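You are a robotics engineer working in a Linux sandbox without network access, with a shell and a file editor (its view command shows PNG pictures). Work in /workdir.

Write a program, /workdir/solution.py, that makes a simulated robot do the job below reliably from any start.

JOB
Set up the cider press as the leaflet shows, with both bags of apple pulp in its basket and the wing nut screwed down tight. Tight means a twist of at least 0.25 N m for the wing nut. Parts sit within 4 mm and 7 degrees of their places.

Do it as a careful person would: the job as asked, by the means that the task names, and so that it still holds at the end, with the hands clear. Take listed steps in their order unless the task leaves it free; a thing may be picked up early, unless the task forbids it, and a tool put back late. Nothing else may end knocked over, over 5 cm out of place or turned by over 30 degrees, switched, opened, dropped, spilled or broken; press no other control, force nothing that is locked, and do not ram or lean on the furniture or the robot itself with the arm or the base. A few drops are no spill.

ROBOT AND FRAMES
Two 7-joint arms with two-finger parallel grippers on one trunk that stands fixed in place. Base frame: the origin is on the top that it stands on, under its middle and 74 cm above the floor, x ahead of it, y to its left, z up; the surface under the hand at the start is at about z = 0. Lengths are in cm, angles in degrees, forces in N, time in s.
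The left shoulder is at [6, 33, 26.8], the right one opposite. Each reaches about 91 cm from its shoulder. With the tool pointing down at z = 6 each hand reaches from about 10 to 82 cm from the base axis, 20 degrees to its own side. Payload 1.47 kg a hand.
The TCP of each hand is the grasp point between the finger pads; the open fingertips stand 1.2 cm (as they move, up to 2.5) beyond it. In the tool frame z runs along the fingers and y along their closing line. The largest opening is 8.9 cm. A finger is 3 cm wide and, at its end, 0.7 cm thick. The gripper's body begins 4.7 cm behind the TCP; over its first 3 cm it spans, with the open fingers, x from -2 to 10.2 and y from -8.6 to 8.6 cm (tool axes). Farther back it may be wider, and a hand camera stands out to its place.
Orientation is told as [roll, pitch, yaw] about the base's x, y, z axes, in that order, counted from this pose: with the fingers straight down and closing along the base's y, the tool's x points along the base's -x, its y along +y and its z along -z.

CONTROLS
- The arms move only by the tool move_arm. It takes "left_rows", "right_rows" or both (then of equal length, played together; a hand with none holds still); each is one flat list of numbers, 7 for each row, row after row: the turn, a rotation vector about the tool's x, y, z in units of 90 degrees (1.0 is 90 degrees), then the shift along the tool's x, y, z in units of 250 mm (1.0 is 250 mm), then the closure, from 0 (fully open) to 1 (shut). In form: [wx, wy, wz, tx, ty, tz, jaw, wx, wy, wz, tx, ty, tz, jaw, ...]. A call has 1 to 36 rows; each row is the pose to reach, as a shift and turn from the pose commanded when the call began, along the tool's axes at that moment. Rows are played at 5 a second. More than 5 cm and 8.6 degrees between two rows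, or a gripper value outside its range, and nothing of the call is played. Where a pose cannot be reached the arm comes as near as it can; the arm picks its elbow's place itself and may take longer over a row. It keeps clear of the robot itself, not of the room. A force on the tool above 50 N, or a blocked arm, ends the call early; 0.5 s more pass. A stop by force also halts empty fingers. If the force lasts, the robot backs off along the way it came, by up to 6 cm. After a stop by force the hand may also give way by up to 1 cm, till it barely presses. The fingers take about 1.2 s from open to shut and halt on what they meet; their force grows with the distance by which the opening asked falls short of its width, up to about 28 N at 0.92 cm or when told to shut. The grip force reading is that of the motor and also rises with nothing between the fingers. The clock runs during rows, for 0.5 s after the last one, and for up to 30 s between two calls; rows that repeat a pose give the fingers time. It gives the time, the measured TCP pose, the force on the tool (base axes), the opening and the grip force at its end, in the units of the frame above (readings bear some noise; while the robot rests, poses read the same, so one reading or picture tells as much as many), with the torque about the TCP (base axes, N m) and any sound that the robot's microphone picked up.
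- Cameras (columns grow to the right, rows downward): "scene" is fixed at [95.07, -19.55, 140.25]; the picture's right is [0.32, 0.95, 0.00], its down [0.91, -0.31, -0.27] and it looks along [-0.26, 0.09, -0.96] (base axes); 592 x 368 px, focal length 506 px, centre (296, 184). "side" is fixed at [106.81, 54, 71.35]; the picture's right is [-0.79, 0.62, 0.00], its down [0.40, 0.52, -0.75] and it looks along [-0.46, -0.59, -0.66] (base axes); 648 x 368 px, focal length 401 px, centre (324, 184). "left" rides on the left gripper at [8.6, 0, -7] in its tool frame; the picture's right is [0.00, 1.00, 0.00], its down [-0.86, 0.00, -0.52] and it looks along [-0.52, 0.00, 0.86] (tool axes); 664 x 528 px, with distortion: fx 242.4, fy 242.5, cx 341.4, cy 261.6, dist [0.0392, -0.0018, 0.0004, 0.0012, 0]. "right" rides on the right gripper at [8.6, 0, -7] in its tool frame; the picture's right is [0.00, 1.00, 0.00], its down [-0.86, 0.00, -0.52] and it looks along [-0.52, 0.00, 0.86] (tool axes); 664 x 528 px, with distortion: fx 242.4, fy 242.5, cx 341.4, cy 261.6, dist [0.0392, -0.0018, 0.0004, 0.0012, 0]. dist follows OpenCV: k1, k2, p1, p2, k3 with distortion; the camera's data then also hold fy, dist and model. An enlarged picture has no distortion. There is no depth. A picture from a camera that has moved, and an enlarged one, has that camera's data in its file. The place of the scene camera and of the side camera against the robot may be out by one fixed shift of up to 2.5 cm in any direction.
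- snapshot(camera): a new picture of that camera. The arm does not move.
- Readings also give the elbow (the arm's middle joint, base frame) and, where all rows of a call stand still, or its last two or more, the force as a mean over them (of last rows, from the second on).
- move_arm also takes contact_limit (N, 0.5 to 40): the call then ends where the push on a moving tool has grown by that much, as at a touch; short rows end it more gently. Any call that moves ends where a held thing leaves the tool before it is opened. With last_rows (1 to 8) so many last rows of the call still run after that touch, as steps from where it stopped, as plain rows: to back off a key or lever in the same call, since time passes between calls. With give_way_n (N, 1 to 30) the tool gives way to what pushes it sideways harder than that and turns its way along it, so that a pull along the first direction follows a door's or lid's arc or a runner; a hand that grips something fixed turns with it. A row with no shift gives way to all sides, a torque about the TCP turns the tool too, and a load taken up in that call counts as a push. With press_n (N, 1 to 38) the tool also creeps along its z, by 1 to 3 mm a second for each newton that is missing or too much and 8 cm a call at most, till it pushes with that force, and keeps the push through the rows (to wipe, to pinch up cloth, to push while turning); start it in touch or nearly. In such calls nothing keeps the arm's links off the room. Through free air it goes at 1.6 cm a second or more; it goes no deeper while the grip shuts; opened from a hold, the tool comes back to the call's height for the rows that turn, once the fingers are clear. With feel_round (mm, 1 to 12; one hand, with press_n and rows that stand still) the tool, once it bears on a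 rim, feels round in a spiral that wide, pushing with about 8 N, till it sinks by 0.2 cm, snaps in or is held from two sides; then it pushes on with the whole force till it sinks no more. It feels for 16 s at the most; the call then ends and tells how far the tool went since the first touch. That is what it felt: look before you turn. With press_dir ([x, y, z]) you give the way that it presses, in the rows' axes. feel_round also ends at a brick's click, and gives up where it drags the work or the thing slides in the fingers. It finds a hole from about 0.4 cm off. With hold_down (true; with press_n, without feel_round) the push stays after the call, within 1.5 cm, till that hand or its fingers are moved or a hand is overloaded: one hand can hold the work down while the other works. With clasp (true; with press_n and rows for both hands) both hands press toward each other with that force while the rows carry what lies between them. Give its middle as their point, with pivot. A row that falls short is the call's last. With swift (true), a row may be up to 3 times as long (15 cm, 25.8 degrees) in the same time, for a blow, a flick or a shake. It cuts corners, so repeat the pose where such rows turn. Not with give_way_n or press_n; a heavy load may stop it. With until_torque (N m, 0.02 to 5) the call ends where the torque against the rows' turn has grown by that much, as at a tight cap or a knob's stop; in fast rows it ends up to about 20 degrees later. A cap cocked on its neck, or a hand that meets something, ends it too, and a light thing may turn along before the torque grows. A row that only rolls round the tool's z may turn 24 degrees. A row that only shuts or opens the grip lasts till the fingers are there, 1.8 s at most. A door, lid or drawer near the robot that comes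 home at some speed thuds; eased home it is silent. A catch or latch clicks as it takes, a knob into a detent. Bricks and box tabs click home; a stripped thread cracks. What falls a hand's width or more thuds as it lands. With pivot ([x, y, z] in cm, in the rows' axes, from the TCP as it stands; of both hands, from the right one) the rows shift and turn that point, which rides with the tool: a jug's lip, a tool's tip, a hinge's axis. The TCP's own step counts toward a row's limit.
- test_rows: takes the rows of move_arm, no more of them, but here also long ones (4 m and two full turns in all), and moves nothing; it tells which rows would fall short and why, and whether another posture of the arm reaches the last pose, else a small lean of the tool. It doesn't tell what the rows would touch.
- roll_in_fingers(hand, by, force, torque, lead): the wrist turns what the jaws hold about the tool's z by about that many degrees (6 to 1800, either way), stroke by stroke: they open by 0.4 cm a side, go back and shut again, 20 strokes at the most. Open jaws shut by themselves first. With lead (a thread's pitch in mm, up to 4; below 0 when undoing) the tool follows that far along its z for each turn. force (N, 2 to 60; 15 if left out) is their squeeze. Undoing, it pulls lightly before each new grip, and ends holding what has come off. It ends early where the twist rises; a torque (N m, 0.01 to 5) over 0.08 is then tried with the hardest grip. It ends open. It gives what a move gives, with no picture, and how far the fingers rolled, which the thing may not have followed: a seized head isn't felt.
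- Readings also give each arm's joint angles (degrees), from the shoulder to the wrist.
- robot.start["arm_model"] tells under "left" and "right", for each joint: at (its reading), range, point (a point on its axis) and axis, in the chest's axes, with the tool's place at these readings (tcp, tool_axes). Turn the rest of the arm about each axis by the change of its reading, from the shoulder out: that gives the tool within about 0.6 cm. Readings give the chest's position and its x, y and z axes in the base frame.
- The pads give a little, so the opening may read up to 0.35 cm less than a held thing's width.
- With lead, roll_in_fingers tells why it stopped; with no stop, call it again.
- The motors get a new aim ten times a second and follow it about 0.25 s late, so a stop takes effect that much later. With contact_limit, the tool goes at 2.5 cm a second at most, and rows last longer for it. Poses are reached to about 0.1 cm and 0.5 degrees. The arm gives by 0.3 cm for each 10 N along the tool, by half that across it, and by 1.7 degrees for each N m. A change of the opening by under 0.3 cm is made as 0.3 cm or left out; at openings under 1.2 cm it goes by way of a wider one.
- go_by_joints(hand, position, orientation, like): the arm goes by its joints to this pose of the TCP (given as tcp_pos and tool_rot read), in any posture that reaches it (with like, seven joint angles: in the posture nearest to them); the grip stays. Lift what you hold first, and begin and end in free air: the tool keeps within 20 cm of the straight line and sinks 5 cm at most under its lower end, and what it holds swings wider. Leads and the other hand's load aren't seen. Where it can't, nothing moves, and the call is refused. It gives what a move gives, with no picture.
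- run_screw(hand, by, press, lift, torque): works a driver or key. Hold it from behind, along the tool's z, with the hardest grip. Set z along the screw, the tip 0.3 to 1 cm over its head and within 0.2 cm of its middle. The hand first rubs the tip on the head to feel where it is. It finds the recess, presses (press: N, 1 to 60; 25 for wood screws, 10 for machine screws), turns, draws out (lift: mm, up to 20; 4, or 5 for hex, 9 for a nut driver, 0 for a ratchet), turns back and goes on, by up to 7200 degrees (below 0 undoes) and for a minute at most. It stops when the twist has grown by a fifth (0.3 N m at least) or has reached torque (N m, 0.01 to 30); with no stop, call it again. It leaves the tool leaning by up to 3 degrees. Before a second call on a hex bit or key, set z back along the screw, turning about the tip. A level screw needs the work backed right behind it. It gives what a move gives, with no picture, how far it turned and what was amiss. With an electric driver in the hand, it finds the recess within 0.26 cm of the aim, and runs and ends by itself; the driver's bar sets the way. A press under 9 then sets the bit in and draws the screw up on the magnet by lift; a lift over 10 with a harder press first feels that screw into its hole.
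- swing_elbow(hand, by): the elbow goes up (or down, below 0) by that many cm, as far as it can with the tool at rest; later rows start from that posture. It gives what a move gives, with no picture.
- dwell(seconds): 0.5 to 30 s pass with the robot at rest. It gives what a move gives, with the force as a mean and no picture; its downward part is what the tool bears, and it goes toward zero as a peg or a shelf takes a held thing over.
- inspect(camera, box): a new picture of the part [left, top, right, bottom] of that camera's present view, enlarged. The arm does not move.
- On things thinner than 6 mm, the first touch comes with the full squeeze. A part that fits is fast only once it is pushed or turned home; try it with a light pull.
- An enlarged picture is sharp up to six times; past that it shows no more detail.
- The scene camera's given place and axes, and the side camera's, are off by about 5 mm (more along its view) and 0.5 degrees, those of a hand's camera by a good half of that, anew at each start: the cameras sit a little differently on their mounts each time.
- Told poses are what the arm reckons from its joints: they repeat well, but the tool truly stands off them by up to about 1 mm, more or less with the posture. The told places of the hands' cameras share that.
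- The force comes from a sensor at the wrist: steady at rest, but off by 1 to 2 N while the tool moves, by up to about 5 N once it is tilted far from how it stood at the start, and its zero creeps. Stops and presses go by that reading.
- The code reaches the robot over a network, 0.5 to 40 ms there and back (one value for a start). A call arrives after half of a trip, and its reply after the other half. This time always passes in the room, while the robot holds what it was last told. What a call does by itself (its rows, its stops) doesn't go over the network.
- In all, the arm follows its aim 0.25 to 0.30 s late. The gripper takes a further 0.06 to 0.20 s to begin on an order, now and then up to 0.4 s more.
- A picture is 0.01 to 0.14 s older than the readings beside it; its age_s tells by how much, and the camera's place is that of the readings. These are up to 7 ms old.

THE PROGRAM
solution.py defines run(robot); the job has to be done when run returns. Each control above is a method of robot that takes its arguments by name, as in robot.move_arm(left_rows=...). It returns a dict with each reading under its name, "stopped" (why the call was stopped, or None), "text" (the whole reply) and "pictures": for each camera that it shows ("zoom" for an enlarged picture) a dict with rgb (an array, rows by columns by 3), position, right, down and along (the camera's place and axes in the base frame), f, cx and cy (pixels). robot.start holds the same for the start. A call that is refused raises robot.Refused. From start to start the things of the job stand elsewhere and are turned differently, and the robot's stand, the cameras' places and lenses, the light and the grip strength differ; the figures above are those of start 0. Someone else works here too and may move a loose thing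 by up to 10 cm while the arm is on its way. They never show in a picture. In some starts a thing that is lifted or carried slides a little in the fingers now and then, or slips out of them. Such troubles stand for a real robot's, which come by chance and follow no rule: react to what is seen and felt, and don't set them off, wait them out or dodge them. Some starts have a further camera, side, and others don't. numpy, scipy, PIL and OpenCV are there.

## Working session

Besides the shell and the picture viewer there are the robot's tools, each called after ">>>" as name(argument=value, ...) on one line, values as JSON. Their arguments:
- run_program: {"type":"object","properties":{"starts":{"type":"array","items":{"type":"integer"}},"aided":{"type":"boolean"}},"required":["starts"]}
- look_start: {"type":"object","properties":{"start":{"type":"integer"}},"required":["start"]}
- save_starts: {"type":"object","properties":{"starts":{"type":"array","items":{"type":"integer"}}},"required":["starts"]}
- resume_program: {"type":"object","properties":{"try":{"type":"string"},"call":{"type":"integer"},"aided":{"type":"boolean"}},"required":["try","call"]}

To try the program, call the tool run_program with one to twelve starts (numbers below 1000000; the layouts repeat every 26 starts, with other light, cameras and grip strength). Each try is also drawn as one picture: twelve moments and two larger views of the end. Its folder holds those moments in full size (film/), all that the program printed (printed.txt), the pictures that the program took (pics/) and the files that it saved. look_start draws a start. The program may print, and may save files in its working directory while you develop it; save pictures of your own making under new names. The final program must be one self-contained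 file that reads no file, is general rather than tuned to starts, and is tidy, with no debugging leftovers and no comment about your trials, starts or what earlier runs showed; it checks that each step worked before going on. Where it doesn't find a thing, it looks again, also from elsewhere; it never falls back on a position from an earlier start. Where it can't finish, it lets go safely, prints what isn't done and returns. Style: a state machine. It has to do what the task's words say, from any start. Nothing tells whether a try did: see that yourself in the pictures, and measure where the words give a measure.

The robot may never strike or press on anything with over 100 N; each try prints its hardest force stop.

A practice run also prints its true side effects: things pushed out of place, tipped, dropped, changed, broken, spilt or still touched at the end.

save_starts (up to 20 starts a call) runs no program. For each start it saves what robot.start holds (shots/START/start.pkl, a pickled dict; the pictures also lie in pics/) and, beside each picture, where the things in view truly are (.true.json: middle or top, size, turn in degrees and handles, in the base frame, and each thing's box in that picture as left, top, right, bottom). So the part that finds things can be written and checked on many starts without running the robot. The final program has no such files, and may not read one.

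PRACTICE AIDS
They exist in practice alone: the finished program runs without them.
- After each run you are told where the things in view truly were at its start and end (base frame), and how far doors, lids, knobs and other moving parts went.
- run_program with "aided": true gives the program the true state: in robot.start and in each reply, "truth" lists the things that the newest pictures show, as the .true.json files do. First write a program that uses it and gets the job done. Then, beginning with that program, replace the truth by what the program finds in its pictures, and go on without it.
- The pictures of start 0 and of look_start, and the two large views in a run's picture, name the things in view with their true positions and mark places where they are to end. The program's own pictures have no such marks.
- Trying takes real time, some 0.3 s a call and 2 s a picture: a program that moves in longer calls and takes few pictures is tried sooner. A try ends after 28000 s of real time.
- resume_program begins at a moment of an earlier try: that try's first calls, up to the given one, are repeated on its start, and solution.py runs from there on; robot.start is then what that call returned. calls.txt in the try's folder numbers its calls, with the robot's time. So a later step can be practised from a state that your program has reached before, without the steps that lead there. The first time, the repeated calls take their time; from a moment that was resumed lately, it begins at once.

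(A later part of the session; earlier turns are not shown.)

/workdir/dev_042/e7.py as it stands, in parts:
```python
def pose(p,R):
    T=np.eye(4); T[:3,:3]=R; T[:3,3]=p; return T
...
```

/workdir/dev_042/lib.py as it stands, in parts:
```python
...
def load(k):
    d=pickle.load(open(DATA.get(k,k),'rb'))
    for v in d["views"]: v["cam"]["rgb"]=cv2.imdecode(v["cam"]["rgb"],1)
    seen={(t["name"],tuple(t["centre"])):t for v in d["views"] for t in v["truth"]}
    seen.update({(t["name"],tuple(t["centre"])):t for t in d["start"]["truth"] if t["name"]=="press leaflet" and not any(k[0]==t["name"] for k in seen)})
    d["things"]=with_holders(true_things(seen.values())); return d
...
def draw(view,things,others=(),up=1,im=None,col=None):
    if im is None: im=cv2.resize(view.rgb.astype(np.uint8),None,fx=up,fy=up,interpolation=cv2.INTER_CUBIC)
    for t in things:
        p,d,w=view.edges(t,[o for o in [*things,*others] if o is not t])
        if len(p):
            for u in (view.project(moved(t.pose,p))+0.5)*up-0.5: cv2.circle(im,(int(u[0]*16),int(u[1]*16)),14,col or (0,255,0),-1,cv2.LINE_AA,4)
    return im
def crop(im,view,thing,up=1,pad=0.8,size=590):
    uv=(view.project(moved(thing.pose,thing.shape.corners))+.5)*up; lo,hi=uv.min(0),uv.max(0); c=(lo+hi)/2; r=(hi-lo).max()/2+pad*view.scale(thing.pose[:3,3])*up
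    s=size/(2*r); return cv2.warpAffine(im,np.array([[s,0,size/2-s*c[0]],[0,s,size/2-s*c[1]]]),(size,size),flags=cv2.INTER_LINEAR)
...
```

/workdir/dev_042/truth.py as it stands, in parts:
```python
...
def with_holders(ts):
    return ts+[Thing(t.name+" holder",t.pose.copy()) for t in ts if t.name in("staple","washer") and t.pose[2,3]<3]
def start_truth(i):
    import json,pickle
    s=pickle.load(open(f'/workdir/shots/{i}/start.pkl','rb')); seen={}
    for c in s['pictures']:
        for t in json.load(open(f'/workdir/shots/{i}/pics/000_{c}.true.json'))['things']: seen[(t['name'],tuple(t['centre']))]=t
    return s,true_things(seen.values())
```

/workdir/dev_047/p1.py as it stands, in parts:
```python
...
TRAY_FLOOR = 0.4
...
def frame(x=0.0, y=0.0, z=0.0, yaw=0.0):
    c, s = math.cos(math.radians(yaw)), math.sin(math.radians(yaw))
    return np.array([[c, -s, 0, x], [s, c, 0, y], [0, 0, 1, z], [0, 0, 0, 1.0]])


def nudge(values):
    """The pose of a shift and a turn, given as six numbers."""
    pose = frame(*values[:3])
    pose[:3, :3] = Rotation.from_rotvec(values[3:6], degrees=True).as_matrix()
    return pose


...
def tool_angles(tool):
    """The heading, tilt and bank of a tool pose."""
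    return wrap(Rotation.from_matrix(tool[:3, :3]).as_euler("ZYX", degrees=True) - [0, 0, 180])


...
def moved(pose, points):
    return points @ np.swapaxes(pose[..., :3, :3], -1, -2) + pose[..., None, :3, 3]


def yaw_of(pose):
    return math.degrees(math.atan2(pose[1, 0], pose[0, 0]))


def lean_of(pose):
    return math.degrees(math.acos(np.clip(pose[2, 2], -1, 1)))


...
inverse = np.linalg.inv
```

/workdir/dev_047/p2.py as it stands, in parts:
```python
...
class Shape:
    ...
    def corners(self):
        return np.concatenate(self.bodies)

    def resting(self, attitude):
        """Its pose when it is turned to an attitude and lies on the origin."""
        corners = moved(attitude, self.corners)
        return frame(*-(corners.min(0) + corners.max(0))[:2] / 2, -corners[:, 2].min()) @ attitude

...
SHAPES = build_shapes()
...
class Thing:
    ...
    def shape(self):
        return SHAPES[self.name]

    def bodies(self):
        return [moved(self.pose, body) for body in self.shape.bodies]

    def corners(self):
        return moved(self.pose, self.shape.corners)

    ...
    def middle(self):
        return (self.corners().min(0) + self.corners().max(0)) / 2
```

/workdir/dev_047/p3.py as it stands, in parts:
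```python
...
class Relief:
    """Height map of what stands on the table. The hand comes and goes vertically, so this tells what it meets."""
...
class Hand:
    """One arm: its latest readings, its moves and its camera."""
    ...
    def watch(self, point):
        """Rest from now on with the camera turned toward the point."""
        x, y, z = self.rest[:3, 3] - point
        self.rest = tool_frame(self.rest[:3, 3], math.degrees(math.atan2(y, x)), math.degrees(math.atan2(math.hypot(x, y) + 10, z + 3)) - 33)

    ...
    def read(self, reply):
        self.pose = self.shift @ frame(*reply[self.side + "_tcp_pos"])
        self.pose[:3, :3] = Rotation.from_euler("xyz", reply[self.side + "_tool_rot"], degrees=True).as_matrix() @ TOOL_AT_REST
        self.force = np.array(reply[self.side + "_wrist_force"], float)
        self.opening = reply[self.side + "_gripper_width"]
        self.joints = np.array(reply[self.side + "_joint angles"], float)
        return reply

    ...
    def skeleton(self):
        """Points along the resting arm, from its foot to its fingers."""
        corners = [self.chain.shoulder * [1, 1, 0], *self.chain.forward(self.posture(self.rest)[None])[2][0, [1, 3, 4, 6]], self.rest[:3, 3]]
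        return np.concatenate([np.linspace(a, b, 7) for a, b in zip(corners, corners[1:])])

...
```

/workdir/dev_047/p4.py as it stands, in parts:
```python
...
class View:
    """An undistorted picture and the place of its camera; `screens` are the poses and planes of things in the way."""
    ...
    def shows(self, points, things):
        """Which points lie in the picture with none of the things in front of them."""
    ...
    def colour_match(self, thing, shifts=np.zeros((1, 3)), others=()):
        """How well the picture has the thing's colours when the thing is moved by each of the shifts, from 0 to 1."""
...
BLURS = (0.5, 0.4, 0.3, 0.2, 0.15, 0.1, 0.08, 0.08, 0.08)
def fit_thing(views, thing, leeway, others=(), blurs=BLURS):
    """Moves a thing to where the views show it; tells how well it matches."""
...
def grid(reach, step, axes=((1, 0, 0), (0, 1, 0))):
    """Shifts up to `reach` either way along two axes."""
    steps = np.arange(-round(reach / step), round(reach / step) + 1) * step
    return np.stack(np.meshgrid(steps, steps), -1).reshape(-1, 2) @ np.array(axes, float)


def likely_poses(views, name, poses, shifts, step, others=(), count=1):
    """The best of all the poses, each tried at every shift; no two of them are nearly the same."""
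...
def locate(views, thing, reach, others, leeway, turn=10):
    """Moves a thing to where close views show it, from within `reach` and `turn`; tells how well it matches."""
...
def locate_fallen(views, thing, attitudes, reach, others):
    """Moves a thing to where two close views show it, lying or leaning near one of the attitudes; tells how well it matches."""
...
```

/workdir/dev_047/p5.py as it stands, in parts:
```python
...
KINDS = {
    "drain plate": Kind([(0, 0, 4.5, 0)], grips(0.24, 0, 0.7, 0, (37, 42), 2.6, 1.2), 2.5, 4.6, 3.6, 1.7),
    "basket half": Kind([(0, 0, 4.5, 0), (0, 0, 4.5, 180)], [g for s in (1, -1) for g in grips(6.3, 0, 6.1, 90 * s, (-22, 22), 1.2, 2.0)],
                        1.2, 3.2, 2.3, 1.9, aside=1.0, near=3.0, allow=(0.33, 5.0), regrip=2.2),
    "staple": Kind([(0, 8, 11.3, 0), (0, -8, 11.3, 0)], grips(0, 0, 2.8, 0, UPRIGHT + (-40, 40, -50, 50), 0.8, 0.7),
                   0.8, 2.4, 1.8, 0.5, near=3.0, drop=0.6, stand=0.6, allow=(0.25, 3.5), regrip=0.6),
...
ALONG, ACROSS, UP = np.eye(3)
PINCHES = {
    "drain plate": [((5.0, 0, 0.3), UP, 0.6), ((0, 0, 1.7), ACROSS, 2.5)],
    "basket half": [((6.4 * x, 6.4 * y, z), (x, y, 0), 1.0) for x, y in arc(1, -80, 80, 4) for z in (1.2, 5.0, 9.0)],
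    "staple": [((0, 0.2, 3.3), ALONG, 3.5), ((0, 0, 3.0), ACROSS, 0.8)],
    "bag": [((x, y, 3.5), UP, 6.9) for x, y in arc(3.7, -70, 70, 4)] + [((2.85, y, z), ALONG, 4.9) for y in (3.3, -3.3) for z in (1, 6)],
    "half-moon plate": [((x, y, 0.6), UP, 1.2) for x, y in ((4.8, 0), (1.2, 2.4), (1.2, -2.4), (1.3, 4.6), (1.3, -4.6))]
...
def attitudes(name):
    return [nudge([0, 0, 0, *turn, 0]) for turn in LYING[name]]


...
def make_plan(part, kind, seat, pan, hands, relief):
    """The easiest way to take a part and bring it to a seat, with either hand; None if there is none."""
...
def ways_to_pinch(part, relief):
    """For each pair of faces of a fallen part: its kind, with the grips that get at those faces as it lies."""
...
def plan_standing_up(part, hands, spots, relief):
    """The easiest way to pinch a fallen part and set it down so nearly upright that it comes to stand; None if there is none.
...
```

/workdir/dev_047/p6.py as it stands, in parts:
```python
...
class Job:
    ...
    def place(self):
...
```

```bash
cd /workdir && sed -n 1,70p dev/p3.py; grep -n -A45 "^class Relief" dev/p*.py | cut -d- -f2- | head -70; grep -n -B1 -A12 "^def staple\|^def lock_staple" dev/p2.py
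```

```text
# ---------------------------------------------------------------- the gripper and the room around it

def finger_reach(opening):
    """How far the fingertips stand beyond the TCP."""
    return math.sqrt(5.5 ** 2 - (opening / 2 - 0.89) ** 2) - 3.0


def gripper_bodies(opening):
    tip, half = finger_reach(opening), opening / 2
    knuckle = 5.3 + 0.39 * opening
    finger = [slab((-1.5, 1.5, half, half + 0.7, tip), (-1.5, 1.5, half, half + 0.7, tip - 4)),
              slab((-0.8, 0.8, half, half + 1.45, tip - 1), (-0.8, 0.8, half, half + 1.45, tip - 4)),
              slab((-1.45, 1.45, half + 0.2, half + 1.6, tip - 4), (-1.45, 1.45, half, half + 3.2, tip - 6.2)),
              slab((-0.7, 0.7, half + 1, half + 3, tip - 5.7), (-0.7, 0.7, half + 1, knuckle, tip - 6.8)),
              slab((-0.7, 0.7, 4, knuckle, tip - 6.8), (-0.7, 0.7, 4, knuckle, tip - 9))]
    return finger + [body * [1, -1, 1] for body in finger] + [
        slab((-2, 2.8, -5.2, 5.2, -4.7), (-3.7, 3.8, -5.2, 5.2, -15)),
        slab((-3.8, 3.8, -5.5, 5.5, -15), (-4.5, 4.5, -5.5, 5.5, -24)),
        slab((-5.6, -3.2, -1.5, 1.5, -8.3), (-5.6, -3.2, -1.5, 1.5, -12)),
        slab((9.2, 9.9, -1.5, 1.5, -6.6), (7.4, 11.2, -1.5, 1.5, -8.2)),
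        slab((7.5, 11.1, -1.5, 1.5, -8.2), (3.5, 5.5, -0.6, 0.6, -12.5))]


@lru_cache(maxsize=None)
def gripper_skin(opening):
    """Points all over the outside of the gripper, in the tool frame."""
    skin = []
    for corners in gripper_bodies(opening):
        shares = [np.linspace(0, 1, 2 + int(np.linalg.norm(np.diff(corners, axis=k), axis=3).max() / 1.1)) for k in range(3)]
        grid = np.stack(np.meshgrid(*shares), -1).reshape(-1, 3)
        grid = grid[((grid == 0) | (grid == 1)).any(1)]
        weights = np.stack([1 - grid, grid], 2)
        skin.append(np.einsum("na,nb,nc,abcd->nd", weights[:, 0], weights[:, 1], weights[:, 2], corners))
    return np.concatenate(skin)


class Relief:
    """Height map of what stands on the table. The hand comes and goes vertically, so this tells what it meets."""
    CELL = 0.2
    CORNER = np.array([-25.0, -100.0])

    def __init__(self, bodies):
        self.heights = np.zeros((700, 1000), np.float32)
        self.grown = {}
        for body in sorted(bodies, key=lambda body: body[:, 2].max()):
            cells = np.round((body[:, :2] - self.CORNER) / self.CELL * 16).astype(np.int32)[:, ::-1]
            cv2.fillConvexPoly(self.heights, cv2.convexHull(cells.copy()), float(body[:, 2].max()), shift=4)

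    def headroom(self, points, margin):
        """Least height of each set of points over anything within `margin` of them."""
        if margin not in self.grown:
            size = 2 * round(margin / self.CELL) + 1
            self.grown[margin] = cv2.dilate(self.heights, cv2.getStructuringElement(cv2.MORPH_ELLIPSE, (size, size)))
        cells = np.round((points[..., :2] - self.CORNER) / self.CELL).astype(int)
        cells = np.clip(cells, 0, np.array(self.heights.shape) - 1)
        return (points[..., 2] - self.grown[margin][cells[..., 0], cells[..., 1]]).min(-1)

    def crowding(self, poses, opening):
        """A cost for each tool pose that grows as things come near the gripper; infinite where they touch."""
        skin = gripper_skin(round(opening, 1))
        fingers, rest = moved(poses, skin[skin[:, 2] > -1.6]), moved(poses, skin[skin[:, 2] <= -1.6])
        cost = np.zeros(len(poses))
        for margin, price in ((0.0, np.inf), (0.2, 6), (0.4, 3), (0.8, 1.5), (1.4, 0.7), (2.2, 0.3)):
            tight = (self.headroom(fingers, margin) < 0.05) | (self.headroom(rest, margin) < 0.2 + 0.6 * margin)
            cost[tight] += price
        return cost


dev/p3.py:39:class Relief:
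40-    """Height map of what stands on the table. The hand comes and goes vertically, so this tells what it meets."""
41-    CELL = 0.2
42-    CORNER = np.array([-25.0, -100.0])
43-
44-    def __init__(self, bodies):
45-        self.heights = np.zeros((700, 1000), np.float32)
46-        self.grown = {}
47-        for body in sorted(bodies, key=lambda body: body[:, 2].max()):
48-            cells = np.round((body[:, :2] - self.CORNER) / self.CELL * 16).astype(np.int32)[:, ::-1]
49-            cv2.fillConvexPoly(self.heights, cv2.convexHull(cells.copy()), float(body[:, 2].max()), shift=4)
50-
51-    def headroom(self, points, margin):
52-        """Least height of each set of points over anything within `margin` of them."""
53-        if margin not in self.grown:
54-            size = 2 * round(margin / self.CELL) + 1
55-            self.grown[margin] = cv2.dilate(self.heights, cv2.getStructuringElement(cv2.MORPH_ELLIPSE, (size, size)))
56-        cells = np.round((points[..., :2] - self.CORNER) / self.CELL).astype(int)
57-        cells = np.clip(cells, 0, np.array(self.heights.shape) - 1)
58-        return (points[..., 2] - self.grown[margin][cells[..., 0], cells[..., 1]]).min(-1)
59-
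60-    def crowding(self, poses, opening):
61-        """A cost for each tool pose that grows as things come near the gripper; infinite where they touch."""
62-        skin = gripper_skin(round(opening, 1))
63-        fingers, rest = moved(poses, skin[skin[:, 2] > -1.6]), moved(poses, skin[skin[:, 2] <= -1.6])
64-        cost = np.zeros(len(poses))
65-        for margin, price in ((0.0, np.inf), (0.2, 6), (0.4, 3), (0.8, 1.5), (1.4, 0.7), (2.2, 0.3)):
66-            tight = (self.headroom(fingers, margin) < 0.05) | (self.headroom(rest, margin) < 0.2 + 0.6 * margin)
67-            cost[tight] += price
68-        return cost
69-
70-
71-# ---------------------------------------------------------------- the arms
72-
73-def spin(axis, angle):
74-    """Rotation matrices about one unit axis, for an array of angles in radians."""
75-    k = np.array([[0, -axis[2], axis[1]], [axis[2], 0, -axis[0]], [-axis[1], axis[0], 0]])
76-    return np.eye(3) + np.sin(angle)[:, None, None] * k + (1 - np.cos(angle))[:, None, None] * (k @ k)
77-
78-
79-class Chain:
80-    """Kinematics of one arm, for many postures at once."""
81-
82-    def __init__(self, start, side):
83-        model, chest = start["arm_model"][side], np.array(start["chest axes"], float)
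84-        self.at = np.array(model["at"], float)
```

```bash
cd /workdir && cat > dev/t_524.py <<'E'
exec(open('/workdir/dev/lib.py').read())
import types,json
s,ts=start_truth(4); ts=with_holders(ts); robot=types.SimpleNamespace(start=s); hands=[Hand(robot,"left"),Hand(robot,"right")]
pan=[t for t in ts if t.name=="pan"][0]
for h in hands: h.watch(pan.pose[:3,3]+[0,0,18]); h.pose=h.rest
hands[0].neighbour=hands[1].skeleton(); hands[1].neighbour=hands[0].skeleton()
for n in ("basket half","drain plate"):
    for t,seat in zip([t for t in ts if t.name==n],KINDS[n].seats): t.pose=pan.pose@frame(*seat)
st=sorted([t for t in ts if t.name=="staple"],key=lambda t:t.pose[1,3]); st[0].pose=pan.pose@frame(*KINDS["staple"].seats[1]); part=st[1]; part.holder=None
others=[t for t in ts if t is not part]; R=Relief([b for t in others for b in t.bodies()])
vac=[np.array(v) for v in ((40.4,-4.4),(40.7,-20.1),(51.1,-19.3))]
def view(n):
    c=json.load(open(f'/workdir/runs/048_start524/pics/{n}_zoom.json')); c["rgb"]=cv2.imread(f'/workdir/runs/048_start524/pics/{n}_zoom.png')[...,::-1].copy(); return View(c)
if os.path.exists('/workdir/dev/p524.npy'): part.pose=np.load('/workdir/dev/p524.npy')
else:
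    V=[view(229),view(232)]
    for v in V:
        for hd in [t for t in ts if t.name=="staple holder"]:
            k=Thing(hd.name,hd.pose); print("holder",locate([v],k,1.0,[],(0.5,0.5,0,0,0,2),0),(k.pose-hd.pose)[:3,3])
    part.pose=frame(61.5,-15.3,0.4,4); m=locate_fallen(V,part,[np.eye(4)]+attitudes("staple"),7.0,others); print(m,part.middle(),lean_of(part.pose)); np.save('/workdir/dev/p524.npy',part.pose)
    cv2.imwrite('/workdir/v/fit524.png',np.hstack([draw(v,[part]+[t for t in ts if t.name=="staple holder"]) for v in V])[...,::-1])
def trial(part,verbose=True):
    kinds=list(ways_to_pinch(part,R)); plans=[make_plan(part,k,KINDS["staple"].seats[0],pan,hands,R) for k in kinds]
    up=None if any(plans) else plan_standing_up(part,hands,vac+[part.middle()[:2]],R)
    if verbose: print([(k.width,len(k.grips),min(c for c,_ in k.grips)) for k in kinds],[p and round(p.cost,1) for p in plans],up and (up.cost,up.kind.width,tool_angles(part.pose@up.grip),up.grip[:3,3],up.place[:3,3],lean_of(up.place)))
    return "seat" if any(plans) else "up" if up else "NONE"
if __name__=="__main__":
    print(part.pose, part.middle(), part.corners()[:,2].min())
    print(trial(part))
    PINCHES["staple"]+=[((x,0,0.7),way,0.5) for x in (1.15,-1.15) for way in (ACROSS,)]+[((0,0,0.9),ALONG,2.8)]
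    print(trial(part))
E
python dev/t_524.py
```

```text
Traceback (most recent call last):
  File "/workdir/dev/t_524.py", line 19, in <module>
    k=Thing(hd.name,hd.pose); print("holder",locate([v],k,1.0,[],(0.5,0.5,0,0,0,2),0),(k.pose-hd.pose)[:3,3])
                                             ~~~~~~^^^^^^^^^^^^^^^^^^^^^^^^^^^^^^^^^^
  File "p4", line 264, in locate
  File "p4", line 228, in likely_poses
  File "p4", line 120, in colour_match
  File "p1", line 72, in moved
ValueError: matmul: Input operand 1 has a mismatch in its core dimension 0, with gufunc signature (n?,k),(k,m?)->(n?,m?) (size 3 is different from 0)
```

View /workdir/v/fit524.png

```text
The path /workdir/v/fit524.png does not exist. Please provide a valid path.
```

```bash
cd /workdir && sed -i 's/locate(\[v\],k,1.0,\[\],(0.5,0.5,0,0,0,2),0)/fit_thing([v],k,(0.5,0.5,0,0,0,2),[],BLURS)/' dev/t_524.py && python dev/t_524.py
```

```text
holder 0.9039020910235267 [-0.02  0.29  0.  ]
holder 0.8089477861467393 [0.06 0.21 0.  ]
holder 0.8692215282817988 [-0.02  0.26  0.  ]
holder 0.8301346190613257 [0.05 0.17 0.  ]
0.5135524479351584 [ 61.6  -17.78   2.49] 7.346077239174843
[[ -0.86   0.5    0.12  61.19]
 [ -0.5   -0.86  -0.03 -17.67]
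 [  0.09  -0.09   0.99   0.4 ]
 [  0.     0.     0.     1.  ]] [ 61.6  -17.78   2.49] 0.2631099020371055
[(3.5, 24, np.float64(3.0)), (3.5, 22, np.float64(4.4))] [np.float64(7.8), np.float64(9.5)] None
seat
[(3.5, 24, np.float64(3.0)), (3.5, 22, np.float64(4.4))] [np.float64(7.8), np.float64(9.5)] None
seat
```

View /workdir/v/fit524.png

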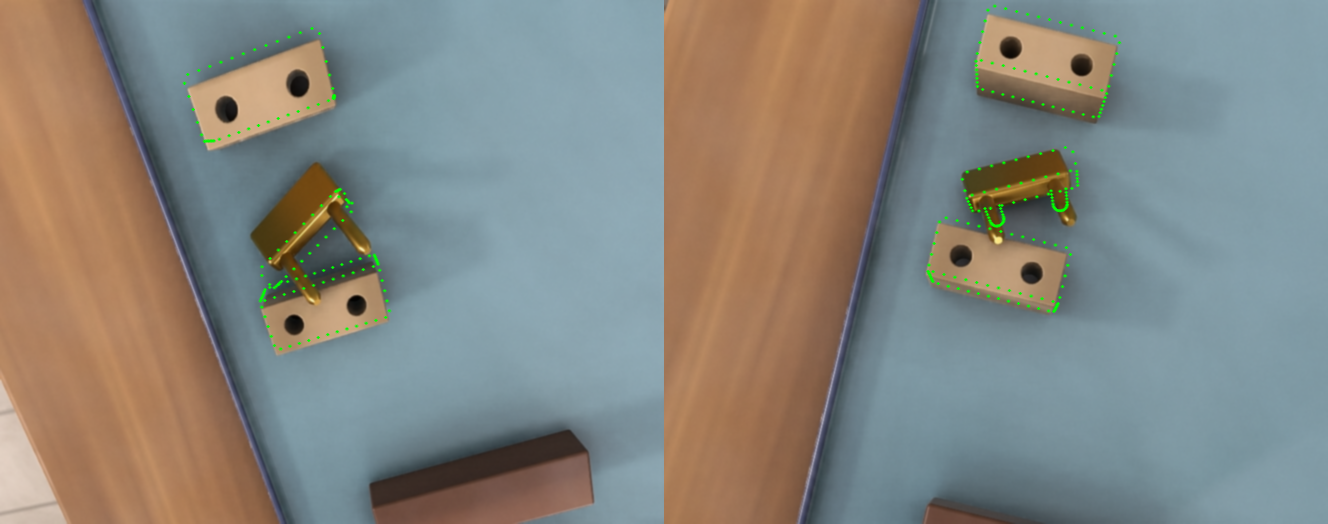

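```bash
cd /workdir && sed -n 68,135p dev/p4.py && sed -n 165,268p dev/p4.py
```

```text
                back = inverse(pose)
                shown[shown] = ~blocked(planes, moved(back, points[shown]), moved(back, self.pose[None, :3, 3])[0], shrink)
        return shown

    def edges(self, thing, others=()):
        """The edges of a thing that show: points and directions in its own frame, and weights."""
        point, direction, one, other, size = thing.shape.edges.transpose(1, 0, 2)
        sight = unit(moved(inverse(thing.pose), self.pose[None, :3, 3]) - point)
        a, b = (one * sight).sum(1), (other * sight).sum(1)
        outline = (a > 0) != (b > 0)
        crease = (np.minimum(a, b) > 0.05) & ((one * other).sum(1) < 0.7)
        weight = np.where(outline, 1.0, 0.5 * crease) * size[:, 0] * np.linalg.norm(np.cross(direction, sight), axis=1)
        keep = np.flatnonzero(weight > 0.01)
        keep = keep[self.shows(moved(thing.pose, point[keep]), [thing, *others])]
        return point[keep], direction[keep], weight[keep]

    def across(self, pose, points, directions):
        """Pixels of edge points, and the unit vectors along and across the edge there."""
        pixels = self.project(moved(pose, points))
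        along = unit(self.project(moved(pose, points + 0.05 * directions)) - pixels)
        return pixels, along, along[..., ::-1] * [1, -1]

    def nearest_edges(self, pixels, along, across, blur):
        """How far across the picture's own edge lies from each of the pixels, and how sure that is, from 0 to 1."""
        step = max(1.0, blur / 3)
        offsets = np.arange(-math.ceil(2.5 * blur / step) - 2, math.ceil(2.5 * blur / step) + 3) * step
        places = pixels[:, None, None] + offsets[:, None, None] * across[:, None, None] + np.arange(-1, 2)[:, None] * 1.5 * step * along[:, None, None]
        tones = sample(self.tones, places)
        rise = np.linalg.norm((tones[:, 2:] - tones[:, :-2]).mean(2), axis=2)
        drift = np.linalg.norm((tones[:, 2:-2, 2] - tones[:, 2:-2, 0]), axis=2) / 1.5
        before, here, after = rise[:, :-2], rise[:, 1:-1], rise[:, 2:]
        peak = (here >= before) & (here > after) & (drift < 0.6 * here)
        where = offsets[2:-2] + step * 0.5 * (before - after) / np.minimum(before - 2 * here + after, -1e-6)
        where = np.where(peak, where, 0)
        pull = peak * here ** 2 / (here ** 2 + EDGE_CONTRAST ** 2) * np.exp(-0.5 * (where / blur) ** 2)
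        best = np.argmax(pull * np.sqrt(here), axis=1)[:, None]
        return np.take_along_axis(where, best, 1)[:, 0], np.take_along_axis(pull, best, 1)[:, 0]

    def edge_maps(self, shrink):
        """For each of eight directions, how clearly an edge runs that way near each pixel of the shrunk picture."""
        if shrink not in self.maps:
            tones = cv2.resize(self.tones, None, fx=1 / shrink, fy=1 / shrink, interpolation=cv2.INTER_AREA)
            slope = (cv2.Sobel(tones, -1, 1, 0) + 1j * cv2.Sobel(tones, -1, 0, 1)) / 4
            doubled = (slope ** 2).sum(2)
            strength, angle = np.abs(doubled) / (np.abs(doubled) + 2 * EDGE_CONTRAST ** 2), np.angle(doubled)
            maps = [(strength * np.maximum(0, np.cos(angle - k * math.pi / 4)) ** 2).astype(np.float32) for k in range(8)]
            maps = np.array([cv2.GaussianBlur(0.5 * (each + cv2.dilate(each, np.ones((3, 3)))), (0, 0), 0.8) for each in maps])
            self.maps[shrink] = maps - 0.5 * np.roll(maps, 4, axis=0)
        return self.maps[shrink]

    def colour_match(self, thing, shifts=np.zeros((1, 3)), others=()):
        """How well the picture has the thing's colours when the thing is moved by each of the shifts, from 0 to 1."""
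        points = moved(thing.pose, np.array([point for _, point in thing.shape.patches]))
        colours = np.array([COLOURS[colour] for colour, _ in thing.shape.patches])
        shown = self.shows(points + [0, 0, 0.1], others) if len(shifts) == 1 else np.ones(len(points), bool)
        if not shown.any():
            return np.full(len(shifts), 0.5)
        pixels = self.project(points[shown] + shifts[:, None])
        spread = TONE_SPREAD + np.abs(colours[shown]) * [0, 0.12, 0.12]
        match = np.exp(-0.5 * (((sample(self.tones, pixels) - colours[shown]) / spread) ** 2).sum(2))
        return (match * self.holds(pixels)).mean(1)

    def edge_match(self, thing, shifts, step, others=()):
        """How well the picture has the thing's edges when the thing is moved by each of the shifts, which lie `step` apart."""
        points, directions, weights = self.edges(thing, others)
        if len(points) < 5:
            return np.zeros(len(shifts))
        picks = np.searchsorted(np.cumsum(weights), (np.arange(90) + 0.5) / 90 * weights.sum())
        if not rows:
            return values, 0.0
        slopes = []
        for k in free:
            arrange(values + 0.01 * np.eye(len(values))[k])
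            slopes.append(np.concatenate([((view.project(moved(thing.pose, points)) - pixels) * across).sum(1) / 0.01
                                          for view, thing, points, pixels, across, *_ in rows]))
        offset, trust, weights = (np.concatenate([row[k] for row in rows]) for k in (5, 6, 7))
        slopes, prior = np.array(slopes), max(blur, 0.12) ** 2 / leeway[free] ** 2
        values[free] += np.linalg.solve((slopes * trust) @ slopes.T + np.diag(prior), (slopes * trust) @ offset - prior * values[free])
    arrange(values)
    return values, trust.sum() / weights.sum()


BLURS = (0.5, 0.4, 0.3, 0.2, 0.15, 0.1, 0.08, 0.08, 0.08)


def fit_thing(views, thing, leeway, others=(), blurs=BLURS):
    """Moves a thing to where the views show it; tells how well it matches."""
    start = thing.pose

    def arrange(values):
        thing.pose = start @ nudge(values)
        return [(view, thing) for view in views]

    return fit(arrange, leeway, blurs, others)[1]


def stitch(pictures, whole, zoom):
    """One picture, `zoom` times the size of `whole`, from enlarged pictures of its parts."""
    joined = {**whole, **{key: whole[key] * zoom for key in ("f", "cx", "cy")}}
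    joined["rgb"] = cv2.resize(whole["rgb"], None, fx=zoom, fy=zoom, interpolation=cv2.INTER_CUBIC)
    size = joined["rgb"].shape[1::-1]
    for picture in pictures:
        k = joined["f"] / picture["f"]
        warp = np.array([[k, 0, joined["cx"] - 0.5 - k * (picture["cx"] - 0.5)], [0, k, joined["cy"] - 0.5 - k * (picture["cy"] - 0.5)]])
        inside = cv2.warpAffine(np.ones(picture["rgb"].shape[:2], np.float32), warp, size) > 0.999
        patch = cv2.warpAffine(picture["rgb"], warp, size)[inside]
        exposure = np.median((joined["rgb"][inside] + 1.0) / (patch + 1.0), axis=0)
        joined["rgb"][inside] = np.minimum(patch * exposure, 255)
    return joined


def mosaic(robot, camera):
    """A sharp picture of all that a camera sees."""
    height, width = robot.start["pictures"][camera]["rgb"].shape[:2]
    boxes = [[0, 0, width, height]] + [[max(0, width * i // 3 - 2), max(0, height * j // 3 - 2), min(width, width * (i + 1) // 3 + 2),
                                        min(height, height * (j + 1) // 3 + 2)] for i in range(3) for j in range(3)]
    whole, *pictures = (robot.inspect(camera=camera, box=box)["pictures"]["zoom"] for box in boxes)
    return stitch(pictures, whole, 3)


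def grid(reach, step, axes=((1, 0, 0), (0, 1, 0))):
    """Shifts up to `reach` either way along two axes."""
    steps = np.arange(-round(reach / step), round(reach / step) + 1) * step
    return np.stack(np.meshgrid(steps, steps), -1).reshape(-1, 2) @ np.array(axes, float)


def likely_poses(views, name, poses, shifts, step, others=(), count=1):
    """The best of all the poses, each tried at every shift; no two of them are nearly the same."""
    rated = []
    for pose in poses:
        trial = Thing(name, pose)
        colour = views[0].colour_match(trial, shifts)
        worth = np.flatnonzero(colour > (0.2 if len(shifts) > 1000 else -1))
        if len(worth):
            scores = sum(view.edge_match(trial, shifts[worth], step, others) for view in views) * (0.5 + colour[worth])
            rated += [(scores[k], frame(*shifts[worth[k]]) @ pose) for k in np.argsort(-scores)[:6 * count - 5]]
    best = []
    for _, pose in sorted(rated, key=lambda entry: -entry[0]):
        if all(np.linalg.norm((pose - other)[:3, 3]) > 3 * step or pose[:3, 0] @ other[:3, 0] < 0.9 for other in best):
            best.append(pose)
            if len(best) == count:
                break
    return best


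def close_in(view, thing, step, others=()):
    """Moves a standing thing to where the view shows it, from within about `step`; tells how well it matches."""
    yaws = np.array([0, -1, 1, -2, 2]) * 5 * step if thing.shape.symmetry < ANY_TURN else [0]
    for pose in likely_poses([view], thing.name, [thing.pose @ frame(yaw=yaw) for yaw in yaws], grid(step, step / 3), step / 3, others):
        thing.pose = pose
    edges = fit_thing([view], thing, (1, 1, 0, 0, 0, 5 * (len(yaws) > 1)), others, step * np.array([0.5, 0.4, 0.3, 0.25, 0.2, 0.2]))
    return edges * (0.6 + 0.4 * min(1.0, view.colour_match(thing, others=others)[0] / 0.6))


def search(view, name, centres, reach, z, others=(), count=8):
    """Every place within `reach` of the centres where a standing thing may be, as (match, thing), the best first."""
    step = SHAPES[name].search_step
    poses = [frame(x, y, z, yaw) for x, y in centres if view.holds(view.project(np.array([[x, y, z]])), -150).all()
             for yaw in SHAPES[name].yaws]
    things = [Thing(name, pose) for pose in likely_poses([view], name, poses, grid(reach, step), step, others, count)]
    return sorted(((close_in(view, thing, step, others), thing) for thing in things), key=lambda entry: -entry[0])


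def locate(views, thing, reach, others, leeway, turn=10):
    """Moves a thing to where close views show it, from within `reach` and `turn`; tells how well it matches."""
    yaws = range(-turn, turn + 1, 5) if thing.shape.symmetry < ANY_TURN else [0]
    trials = [Thing(thing.name, pose) for yaw in yaws
              for pose in likely_poses(views, thing.name, [thing.pose @ frame(yaw=yaw)], grid(reach, 0.25), 0.25, others)]
    edges, thing.pose = max(((fit_thing(views, trial, leeway, others, BLURS[2:]), trial.pose) for trial in trials),
                            key=lambda result: result[0], default=(0.0, thing.pose))
    return edges * (0.6 + 0.4 * min(1.0, views[0].colour_match(thing, others=others)[0] / 0.5))
```

```bash
cd /workdir && cat > dev/t_524b.py <<'E'
exec(open('/workdir/dev/t_524.py').read().split('if __name__')[0])
V=[view(229),view(232)]
for v,d in zip(V,([-0.02,0.275],[0.055,0.19])): v.pose=frame(-d[0],-d[1])@v.pose
def all_fits(views,thing,atts,reach,others):
    spot, step = frame(*thing.middle()[:2], TRAY_FLOOR), thing.shape.search_step
    results = []
    for attitude in atts:
        for leans, sides in (((0,), 1), ((18, 36), 8)):
            poses = [spot @ frame(yaw=yaw) @ thing.shape.resting(lean @ attitude)
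                     for lean in leanings(leans, sides) for yaw in range(0, 360, 15 + 5 * (sides > 1))]
            for pose in likely_poses(views, thing.name, poses, grid(reach, step), step, others, 6):
                trial = Thing(thing.name, pose)
                fit_thing(views, trial, (0.7, 0.7, 0.7, 10, 10, 10), others, BLURS[:6])
                edges = fit_thing(views, trial, (0.4, 0.4, 0.4, 5, 5, 5), others, BLURS[3:])
                colour = max(view.colour_match(trial, others=others)[0] for view in views)
                shown = np.mean([view.shows(trial.corners(), others) for view in views])
                results.append((edges * (0.6 + 0.4 * min(1.0, colour / 0.4)) * min(1.0, shown / 0.8), edges,colour,shown,lean_of(pose),trial))
    return sorted(results,key=lambda r:-r[0])
if __name__=="__main__":
    part.pose=frame(61.5,-15.3,0.4,4); t0=time.time()
    rs=all_fits(V,part,[np.eye(4)]+attitudes("staple"),7.0,others); print(time.time()-t0)
    for r in rs[:10]: print("%.2f e%.2f c%.2f s%.2f from %.0f"%r[:5],r[5].middle(),"lean %.0f"%lean_of(r[5].pose),"low %.2f"%r[5].corners()[:,2].min())
    best=[rs[0][5],max([r for r in rs if lean_of(r[5].pose)>90],key=lambda r:r[0])[5]]
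    np.save('/workdir/dev/p524.npy',best[1].pose)
    cv2.imwrite('/workdir/v/fit524.png',np.hstack([crop(draw(v,[b],others,2),v,b,2,1.5,380) for b in best for v in V])[...,::-1])
E
python dev/t_524b.py; python dev/t_524.py
```

```text
9.180158138275146
0.80 e0.80 c0.45 s1.00 from 144 [ 61.67 -18.03   2.02] lean 139 low 0.24
0.80 e0.80 c0.45 s1.00 from 144 [ 61.67 -18.03   2.02] lean 139 low 0.24
0.54 e0.54 c0.55 s1.00 from 0 [ 61.59 -18.03   2.18] lean 6 low 0.03
0.52 e0.52 c0.55 s1.00 from 0 [ 61.6  -18.03   2.19] lean 6 low 0.04
0.41 e0.46 c0.43 s0.72 from 90 [ 61.44 -17.54   0.72] lean 90 low 0.28
0.39 e0.39 c0.40 s1.00 from 0 [ 61.65 -19.13   2.97] lean 7 low 0.83
0.37 e0.37 c0.46 s0.95 from 18 [ 61.7  -17.77   2.59] lean 21 low 0.09
0.36 e0.36 c0.66 s0.81 from 90 [ 60.84 -16.61   1.39] lean 90 low 0.97
0.35 e0.36 c0.69 s0.78 from 90 [ 62.4  -19.49   0.48] lean 91 low 0.05
0.33 e0.33 c0.98 s1.00 from 180 [ 61.73 -18.23   3.32] lean 177 low 1.19
[[  0.85   0.39   0.35  60.74]
 [  0.52  -0.65  -0.55 -16.7 ]
 [  0.     0.65  -0.76   3.64]
 [  0.     0.     0.     1.  ]] [ 61.67 -18.03   2.02] 0.24381889596576922
[] [] None
NONE
[] [] None
NONE
```

View /workdir/v/fit524.png

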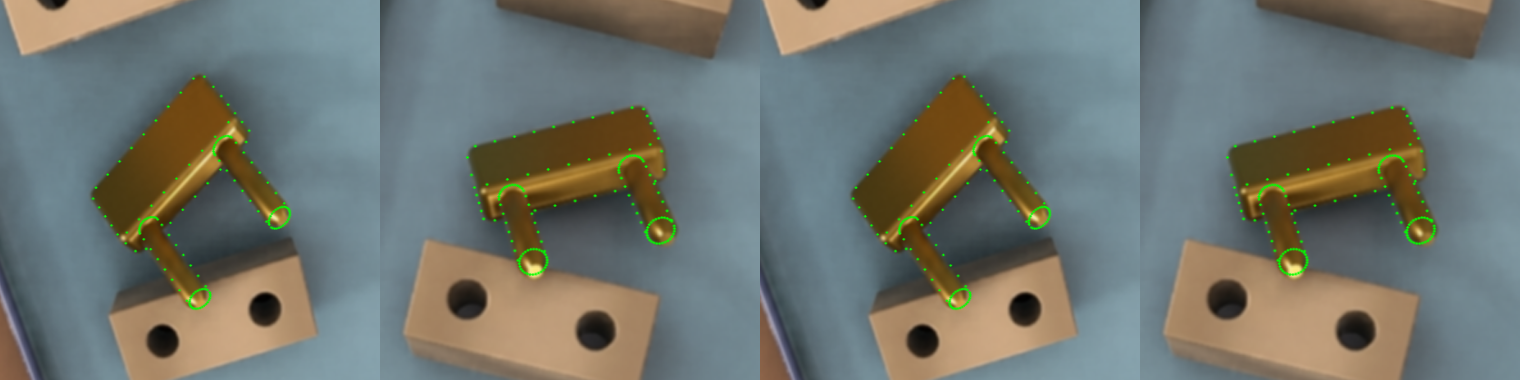

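```bash
cd /workdir && nproc && cat > dev/t_mc.py <<'E'
exec(open('/workdir/dev/t_524.py').read().split('if __name__')[0])
import multiprocessing as mp
H=sorted([t for t in ts if t.name=="staple holder"],key=lambda t:t.pose[1,3]); own=H[1]
S=SHAPES["staple"]
skin=np.concatenate([np.array([(x,y,z) for x in np.linspace(-1.75,1.75,9) for y in (-.375,.375) for z in np.linspace(2.5,4.15,5)])]+[np.array([(x+.25*math.cos(a),.25*math.sin(a),z) for a in np.linspace(0,6.28,9) for z in np.linspace(0,2.5,14)]) for x in (1.15,-1.15)])
def hit(P): return any(((np.abs(l[:,0])<2.2)&(np.abs(l[:,1])<.9)&(l[:,2]<2.38)).any() for l in (moved(inverse(h.pose)@P,skin) for h in H))
def lay(x,y,yaw,lean):
    A=nudge([0,0,0,lean,0,0]); c=moved(A,skin); k=c[:,2].argmin(); return frame(x,y,TRAY_FLOOR,yaw)@frame(0,-c[k,1],-c[k,2])@A
def sample_pose(rng,kind):
    while True:
        side=rng.choice([0,180]); o=own.pose@frame(yaw=side)@frame(rng.uniform(-2.2,2.2),-rng.uniform(1.5,4.2)); yaw=yaw_of(o)+rng.normal(0,25)
        if kind=="flat":
            P=lay(*o[:2,3]+rng.normal(0,1.5,2),rng.uniform(0,360),90)
            if not hit(P): return P
            continue
        seq=range(170,89,-2) if kind=="headdown" else range(10,91,2)
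        Ps=[lay(*o[:2,3],yaw+(0 if kind=="headdown" else 180),l) for l in seq]; n=next((i for i,P in enumerate(Ps) if hit(P)),None)
        if n and n>2: return Ps[n-1]
BASE=list(PINCHES["staple"])
LEGS=[((x,0,z),way,0.5) for x in (1.15,-1.15) for z in (0.5,1.3) for way in (ALONG,ACROSS)]+[((0,0,0.5),ALONG,2.8),((0,0,1.3),ALONG,2.8)]
def one(a):
    kind,k=a; P=np.load('/workdir/dev/p524.npy') if k<0 else sample_pose(np.random.default_rng(k),kind); t=Thing("staple",P); t0=time.time()
    PINCHES["staple"]=BASE; r=trial(t,False); r2=""
    if r=="NONE": PINCHES["staple"]=BASE+LEGS; r2=trial(t,False)
    return kind,k,(inverse(own.pose)@np.r_[t.middle(),1])[:3].round(1),round(lean_of(P)),r,r2,round(time.time()-t0)
if __name__=="__main__":
    cv2.setNumThreads(1); from collections import Counter
    with mp.Pool(os.cpu_count()) as p: out=p.map(one,[("headdown",-1)]+[(kind,k) for kind,n in (("headdown",24),("legsdown",10),("flat",14)) for k in range(n)],1)
    for o in out:
        if o[4]=="NONE": print(*o)
    print(Counter((o[0],o[4],o[5]) for o in out))
E
time OMP_NUM_THREADS=1 OPENBLAS_NUM_THREADS=1 timeout 560 python dev/t_mc.py
```

```text
2
headdown -1 [-0.  -2.7  1.4] 139 NONE up 12
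headdown 2 [-0.3  3.2  1.2] 124 NONE up 13
headdown 15 [-1.4  2.   1.8] 154 NONE up 16
headdown 18 [-0.9  2.1  1.9] 160 NONE up 18
headdown 21 [-0.1 -2.8  1.5] 138 NONE up 13
flat 0 [-1.7  3.2  0.2] 90 NONE NONE 5
flat 3 [-1.7  5.6  0.2] 90 NONE NONE 5
flat 4 [-2.2  4.2  0.2] 90 NONE NONE 5
flat 5 [-0.1  3.7  0.2] 90 NONE up 6
flat 7 [-1.1  4.2  0.2] 90 NONE NONE 5
flat 10 [1.3 3.9 0.2] 90 NONE NONE 5
flat 12 [ 3.2 -3.7  0.2] 90 NONE up 6
Counter({('headdown', 'up', ''): 20, ('flat', 'up', ''): 7, ('headdown', 'NONE', 'up'): 5, ('legsdown', 'up', ''): 5, ('legsdown', 'seat', ''): 5, ('flat', 'NONE', 'NONE'): 5, ('flat', 'NONE', 'up'): 2})
real	1m32.559s
user	2m59.484s
sys	0m2.556s
```

```bash
cd /workdir && cat > dev/t_mc2.py <<'E'
exec(open('/workdir/dev/t_mc.py').read().split('def one')[0])
def one(a):
    spot,yaw=a; t=Thing("staple",frame(*spot,TRAY_FLOOR,yaw)@S.resting(attitudes("staple")[0])); kinds=list(ways_to_pinch(t,R)); res=[]
    for seat in KINDS["staple"].seats:
        p=min(filter(None,[make_plan(t,k,seat,pan,hands,R) for k in kinds]),key=lambda p:p.cost,default=None)
        res.append(p and (p.hand.side,round(float(p.cost),1),tool_angles(t.pose@p.grip).round(0).tolist(),tool_angles(pan.pose@p.place@p.grip).round(0).tolist()))
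    return spot,yaw,(t.pose[:2,2]).round(1),res
if __name__=="__main__":
    cv2.setNumThreads(1)
    with mp.Pool(2) as p:
        for o in p.map(one,[(tuple(s),y) for s in (vac[2],) for y in range(0,360,30)],1): print(*o)
E
time OMP_NUM_THREADS=1 OPENBLAS_NUM_THREADS=1 timeout 560 python dev/t_mc2.py; grep -l -i "set_down" runs/0*/dbg.txt; grep -n "SABOTAGE\|set_down" runs/0*/dbg.txt | cut -c1-140 | head -30; grep -n -A8 "def resting" dev/p2.py
```

```text
(np.float64(51.1), np.float64(-19.3)) 0 [ 0. -1.] [None, ('right', 7.0, [90.0, -60.0, -0.0], [-90.0, 30.0, 0.0])]
(np.float64(51.1), np.float64(-19.3)) 30 [ 0.5 -0.9] [None, ('right', 6.9, [120.0, -30.0, 0.0], [-90.0, 60.0, 0.0])]
(np.float64(51.1), np.float64(-19.3)) 60 [ 0.9 -0.5] [None, ('right', 6.8, [150.0, -30.0, 0.0], [-90.0, 60.0, 0.0])]
(np.float64(51.1), np.float64(-19.3)) 90 [ 1. -0.] [None, ('right', 7.9, [0.0, 30.0, 0.0], [90.0, -60.0, 0.0])]
(np.float64(51.1), np.float64(-19.3)) 120 [0.9 0.5] [None, ('right', 7.7, [30.0, 30.0, 0.0], [90.0, -60.0, 0.0])]
(np.float64(51.1), np.float64(-19.3)) 150 [0.5 0.9] [('left', 11.0, [-120.0, -30.0, -0.0], [90.0, 60.0, 0.0]), ('right', 6.5, [-120.0, -30.0, -0.0], [-90.0, 60.0, 0.0])]
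(np.float64(51.1), np.float64(-19.3)) 180 [0. 1.] [('left', 7.2, [-90.0, -40.0, -0.0], [90.0, 50.0, 0.0]), ('right', 6.1, [-90.0, -30.0, -0.0], [-90.0, 60.0, 0.0])]
(np.float64(51.1), np.float64(-19.3)) 210 [-0.5  0.9] [('left', 7.0, [-60.0, -40.0, 0.0], [90.0, 50.0, 0.0]), ('right', 6.2, [-60.0, -50.0, 0.0], [-90.0, 40.0, 0.0])]
(np.float64(51.1), np.float64(-19.3)) 240 [-0.9  0.5] [('left', 6.8, [-30.0, -50.0, 0.0], [90.0, 40.0, 0.0]), ('right', 6.3, [-30.0, -50.0, 0.0], [-90.0, 40.0, 0.0])]
(np.float64(51.1), np.float64(-19.3)) 270 [-1.  0.] [('left', 6.8, [0.0, -40.0, 0.0], [90.0, 50.0, 0.0]), ('right', 6.5, [0.0, -40.0, 0.0], [-90.0, 50.0, 0.0])]
(np.float64(51.1), np.float64(-19.3)) 300 [-0.9 -0.5] [('left', 12.4, [-150.0, 30.0, 0.0], [-90.0, -60.0, -0.0]), ('right', 6.6, [30.0, -40.0, 0.0], [-90.0, 50.0, 0.0])]
(np.float64(51.1), np.float64(-19.3)) 330 [-0.5 -0.9] [None, ('right', 6.8, [60.0, -50.0, 0.0], [-90.0, 40.0, 0.0])]
runs/039_start87/dbg.txt
runs/041_start134/dbg.txt
runs/044_start165/dbg.txt
runs/039_start87/dbg.txt:79:[222 s, call 140, cpu 59] set_down
runs/040_start105/dbg.txt:394:   SABOTAGE half-moon plate
runs/040_start107/dbg.txt:102:   SABOTAGE staple
runs/040_start108/dbg.txt:104:   SABOTAGE staple
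runs/041_start130/dbg.txt:118:   SABOTAGE staple
runs/041_start133/dbg.txt:102:   SABOTAGE staple
runs/041_start133/dbg.txt:368:   SABOTAGE half-moon plate
runs/041_start133/dbg.txt:519:   SABOTAGE thrust plate
runs/041_start134/dbg.txt:497:[1456 s, call 904, cpu 741] set_down
runs/041_start134/dbg.txt:508:[1533 s, call 931, cpu 813] set_down
runs/041_start134/dbg.txt:549:   SABOTAGE staple
runs/041_start134/dbg.txt:611:   SABOTAGE staple
runs/044_start165/dbg.txt:79:[231 s, call 147, cpu 71] set_down
75:    def resting(self, attitude):
76-        """Its pose when it is turned to an attitude and lies on the origin."""
77-        corners = moved(attitude, self.corners)
78-        return frame(*-(corners.min(0) + corners.max(0))[:2] / 2, -corners[:, 2].min()) @ attitude
79-
80-    def laid(self, pose):
81-        """The same shape, brought to a pose."""
82-        shape = Shape()
83-        shape.bodies, shape.search_step = [moved(pose, body) for body in self.bodies], self.search_step
real	0m11.566s
user	0m21.496s
sys	0m0.285s
```

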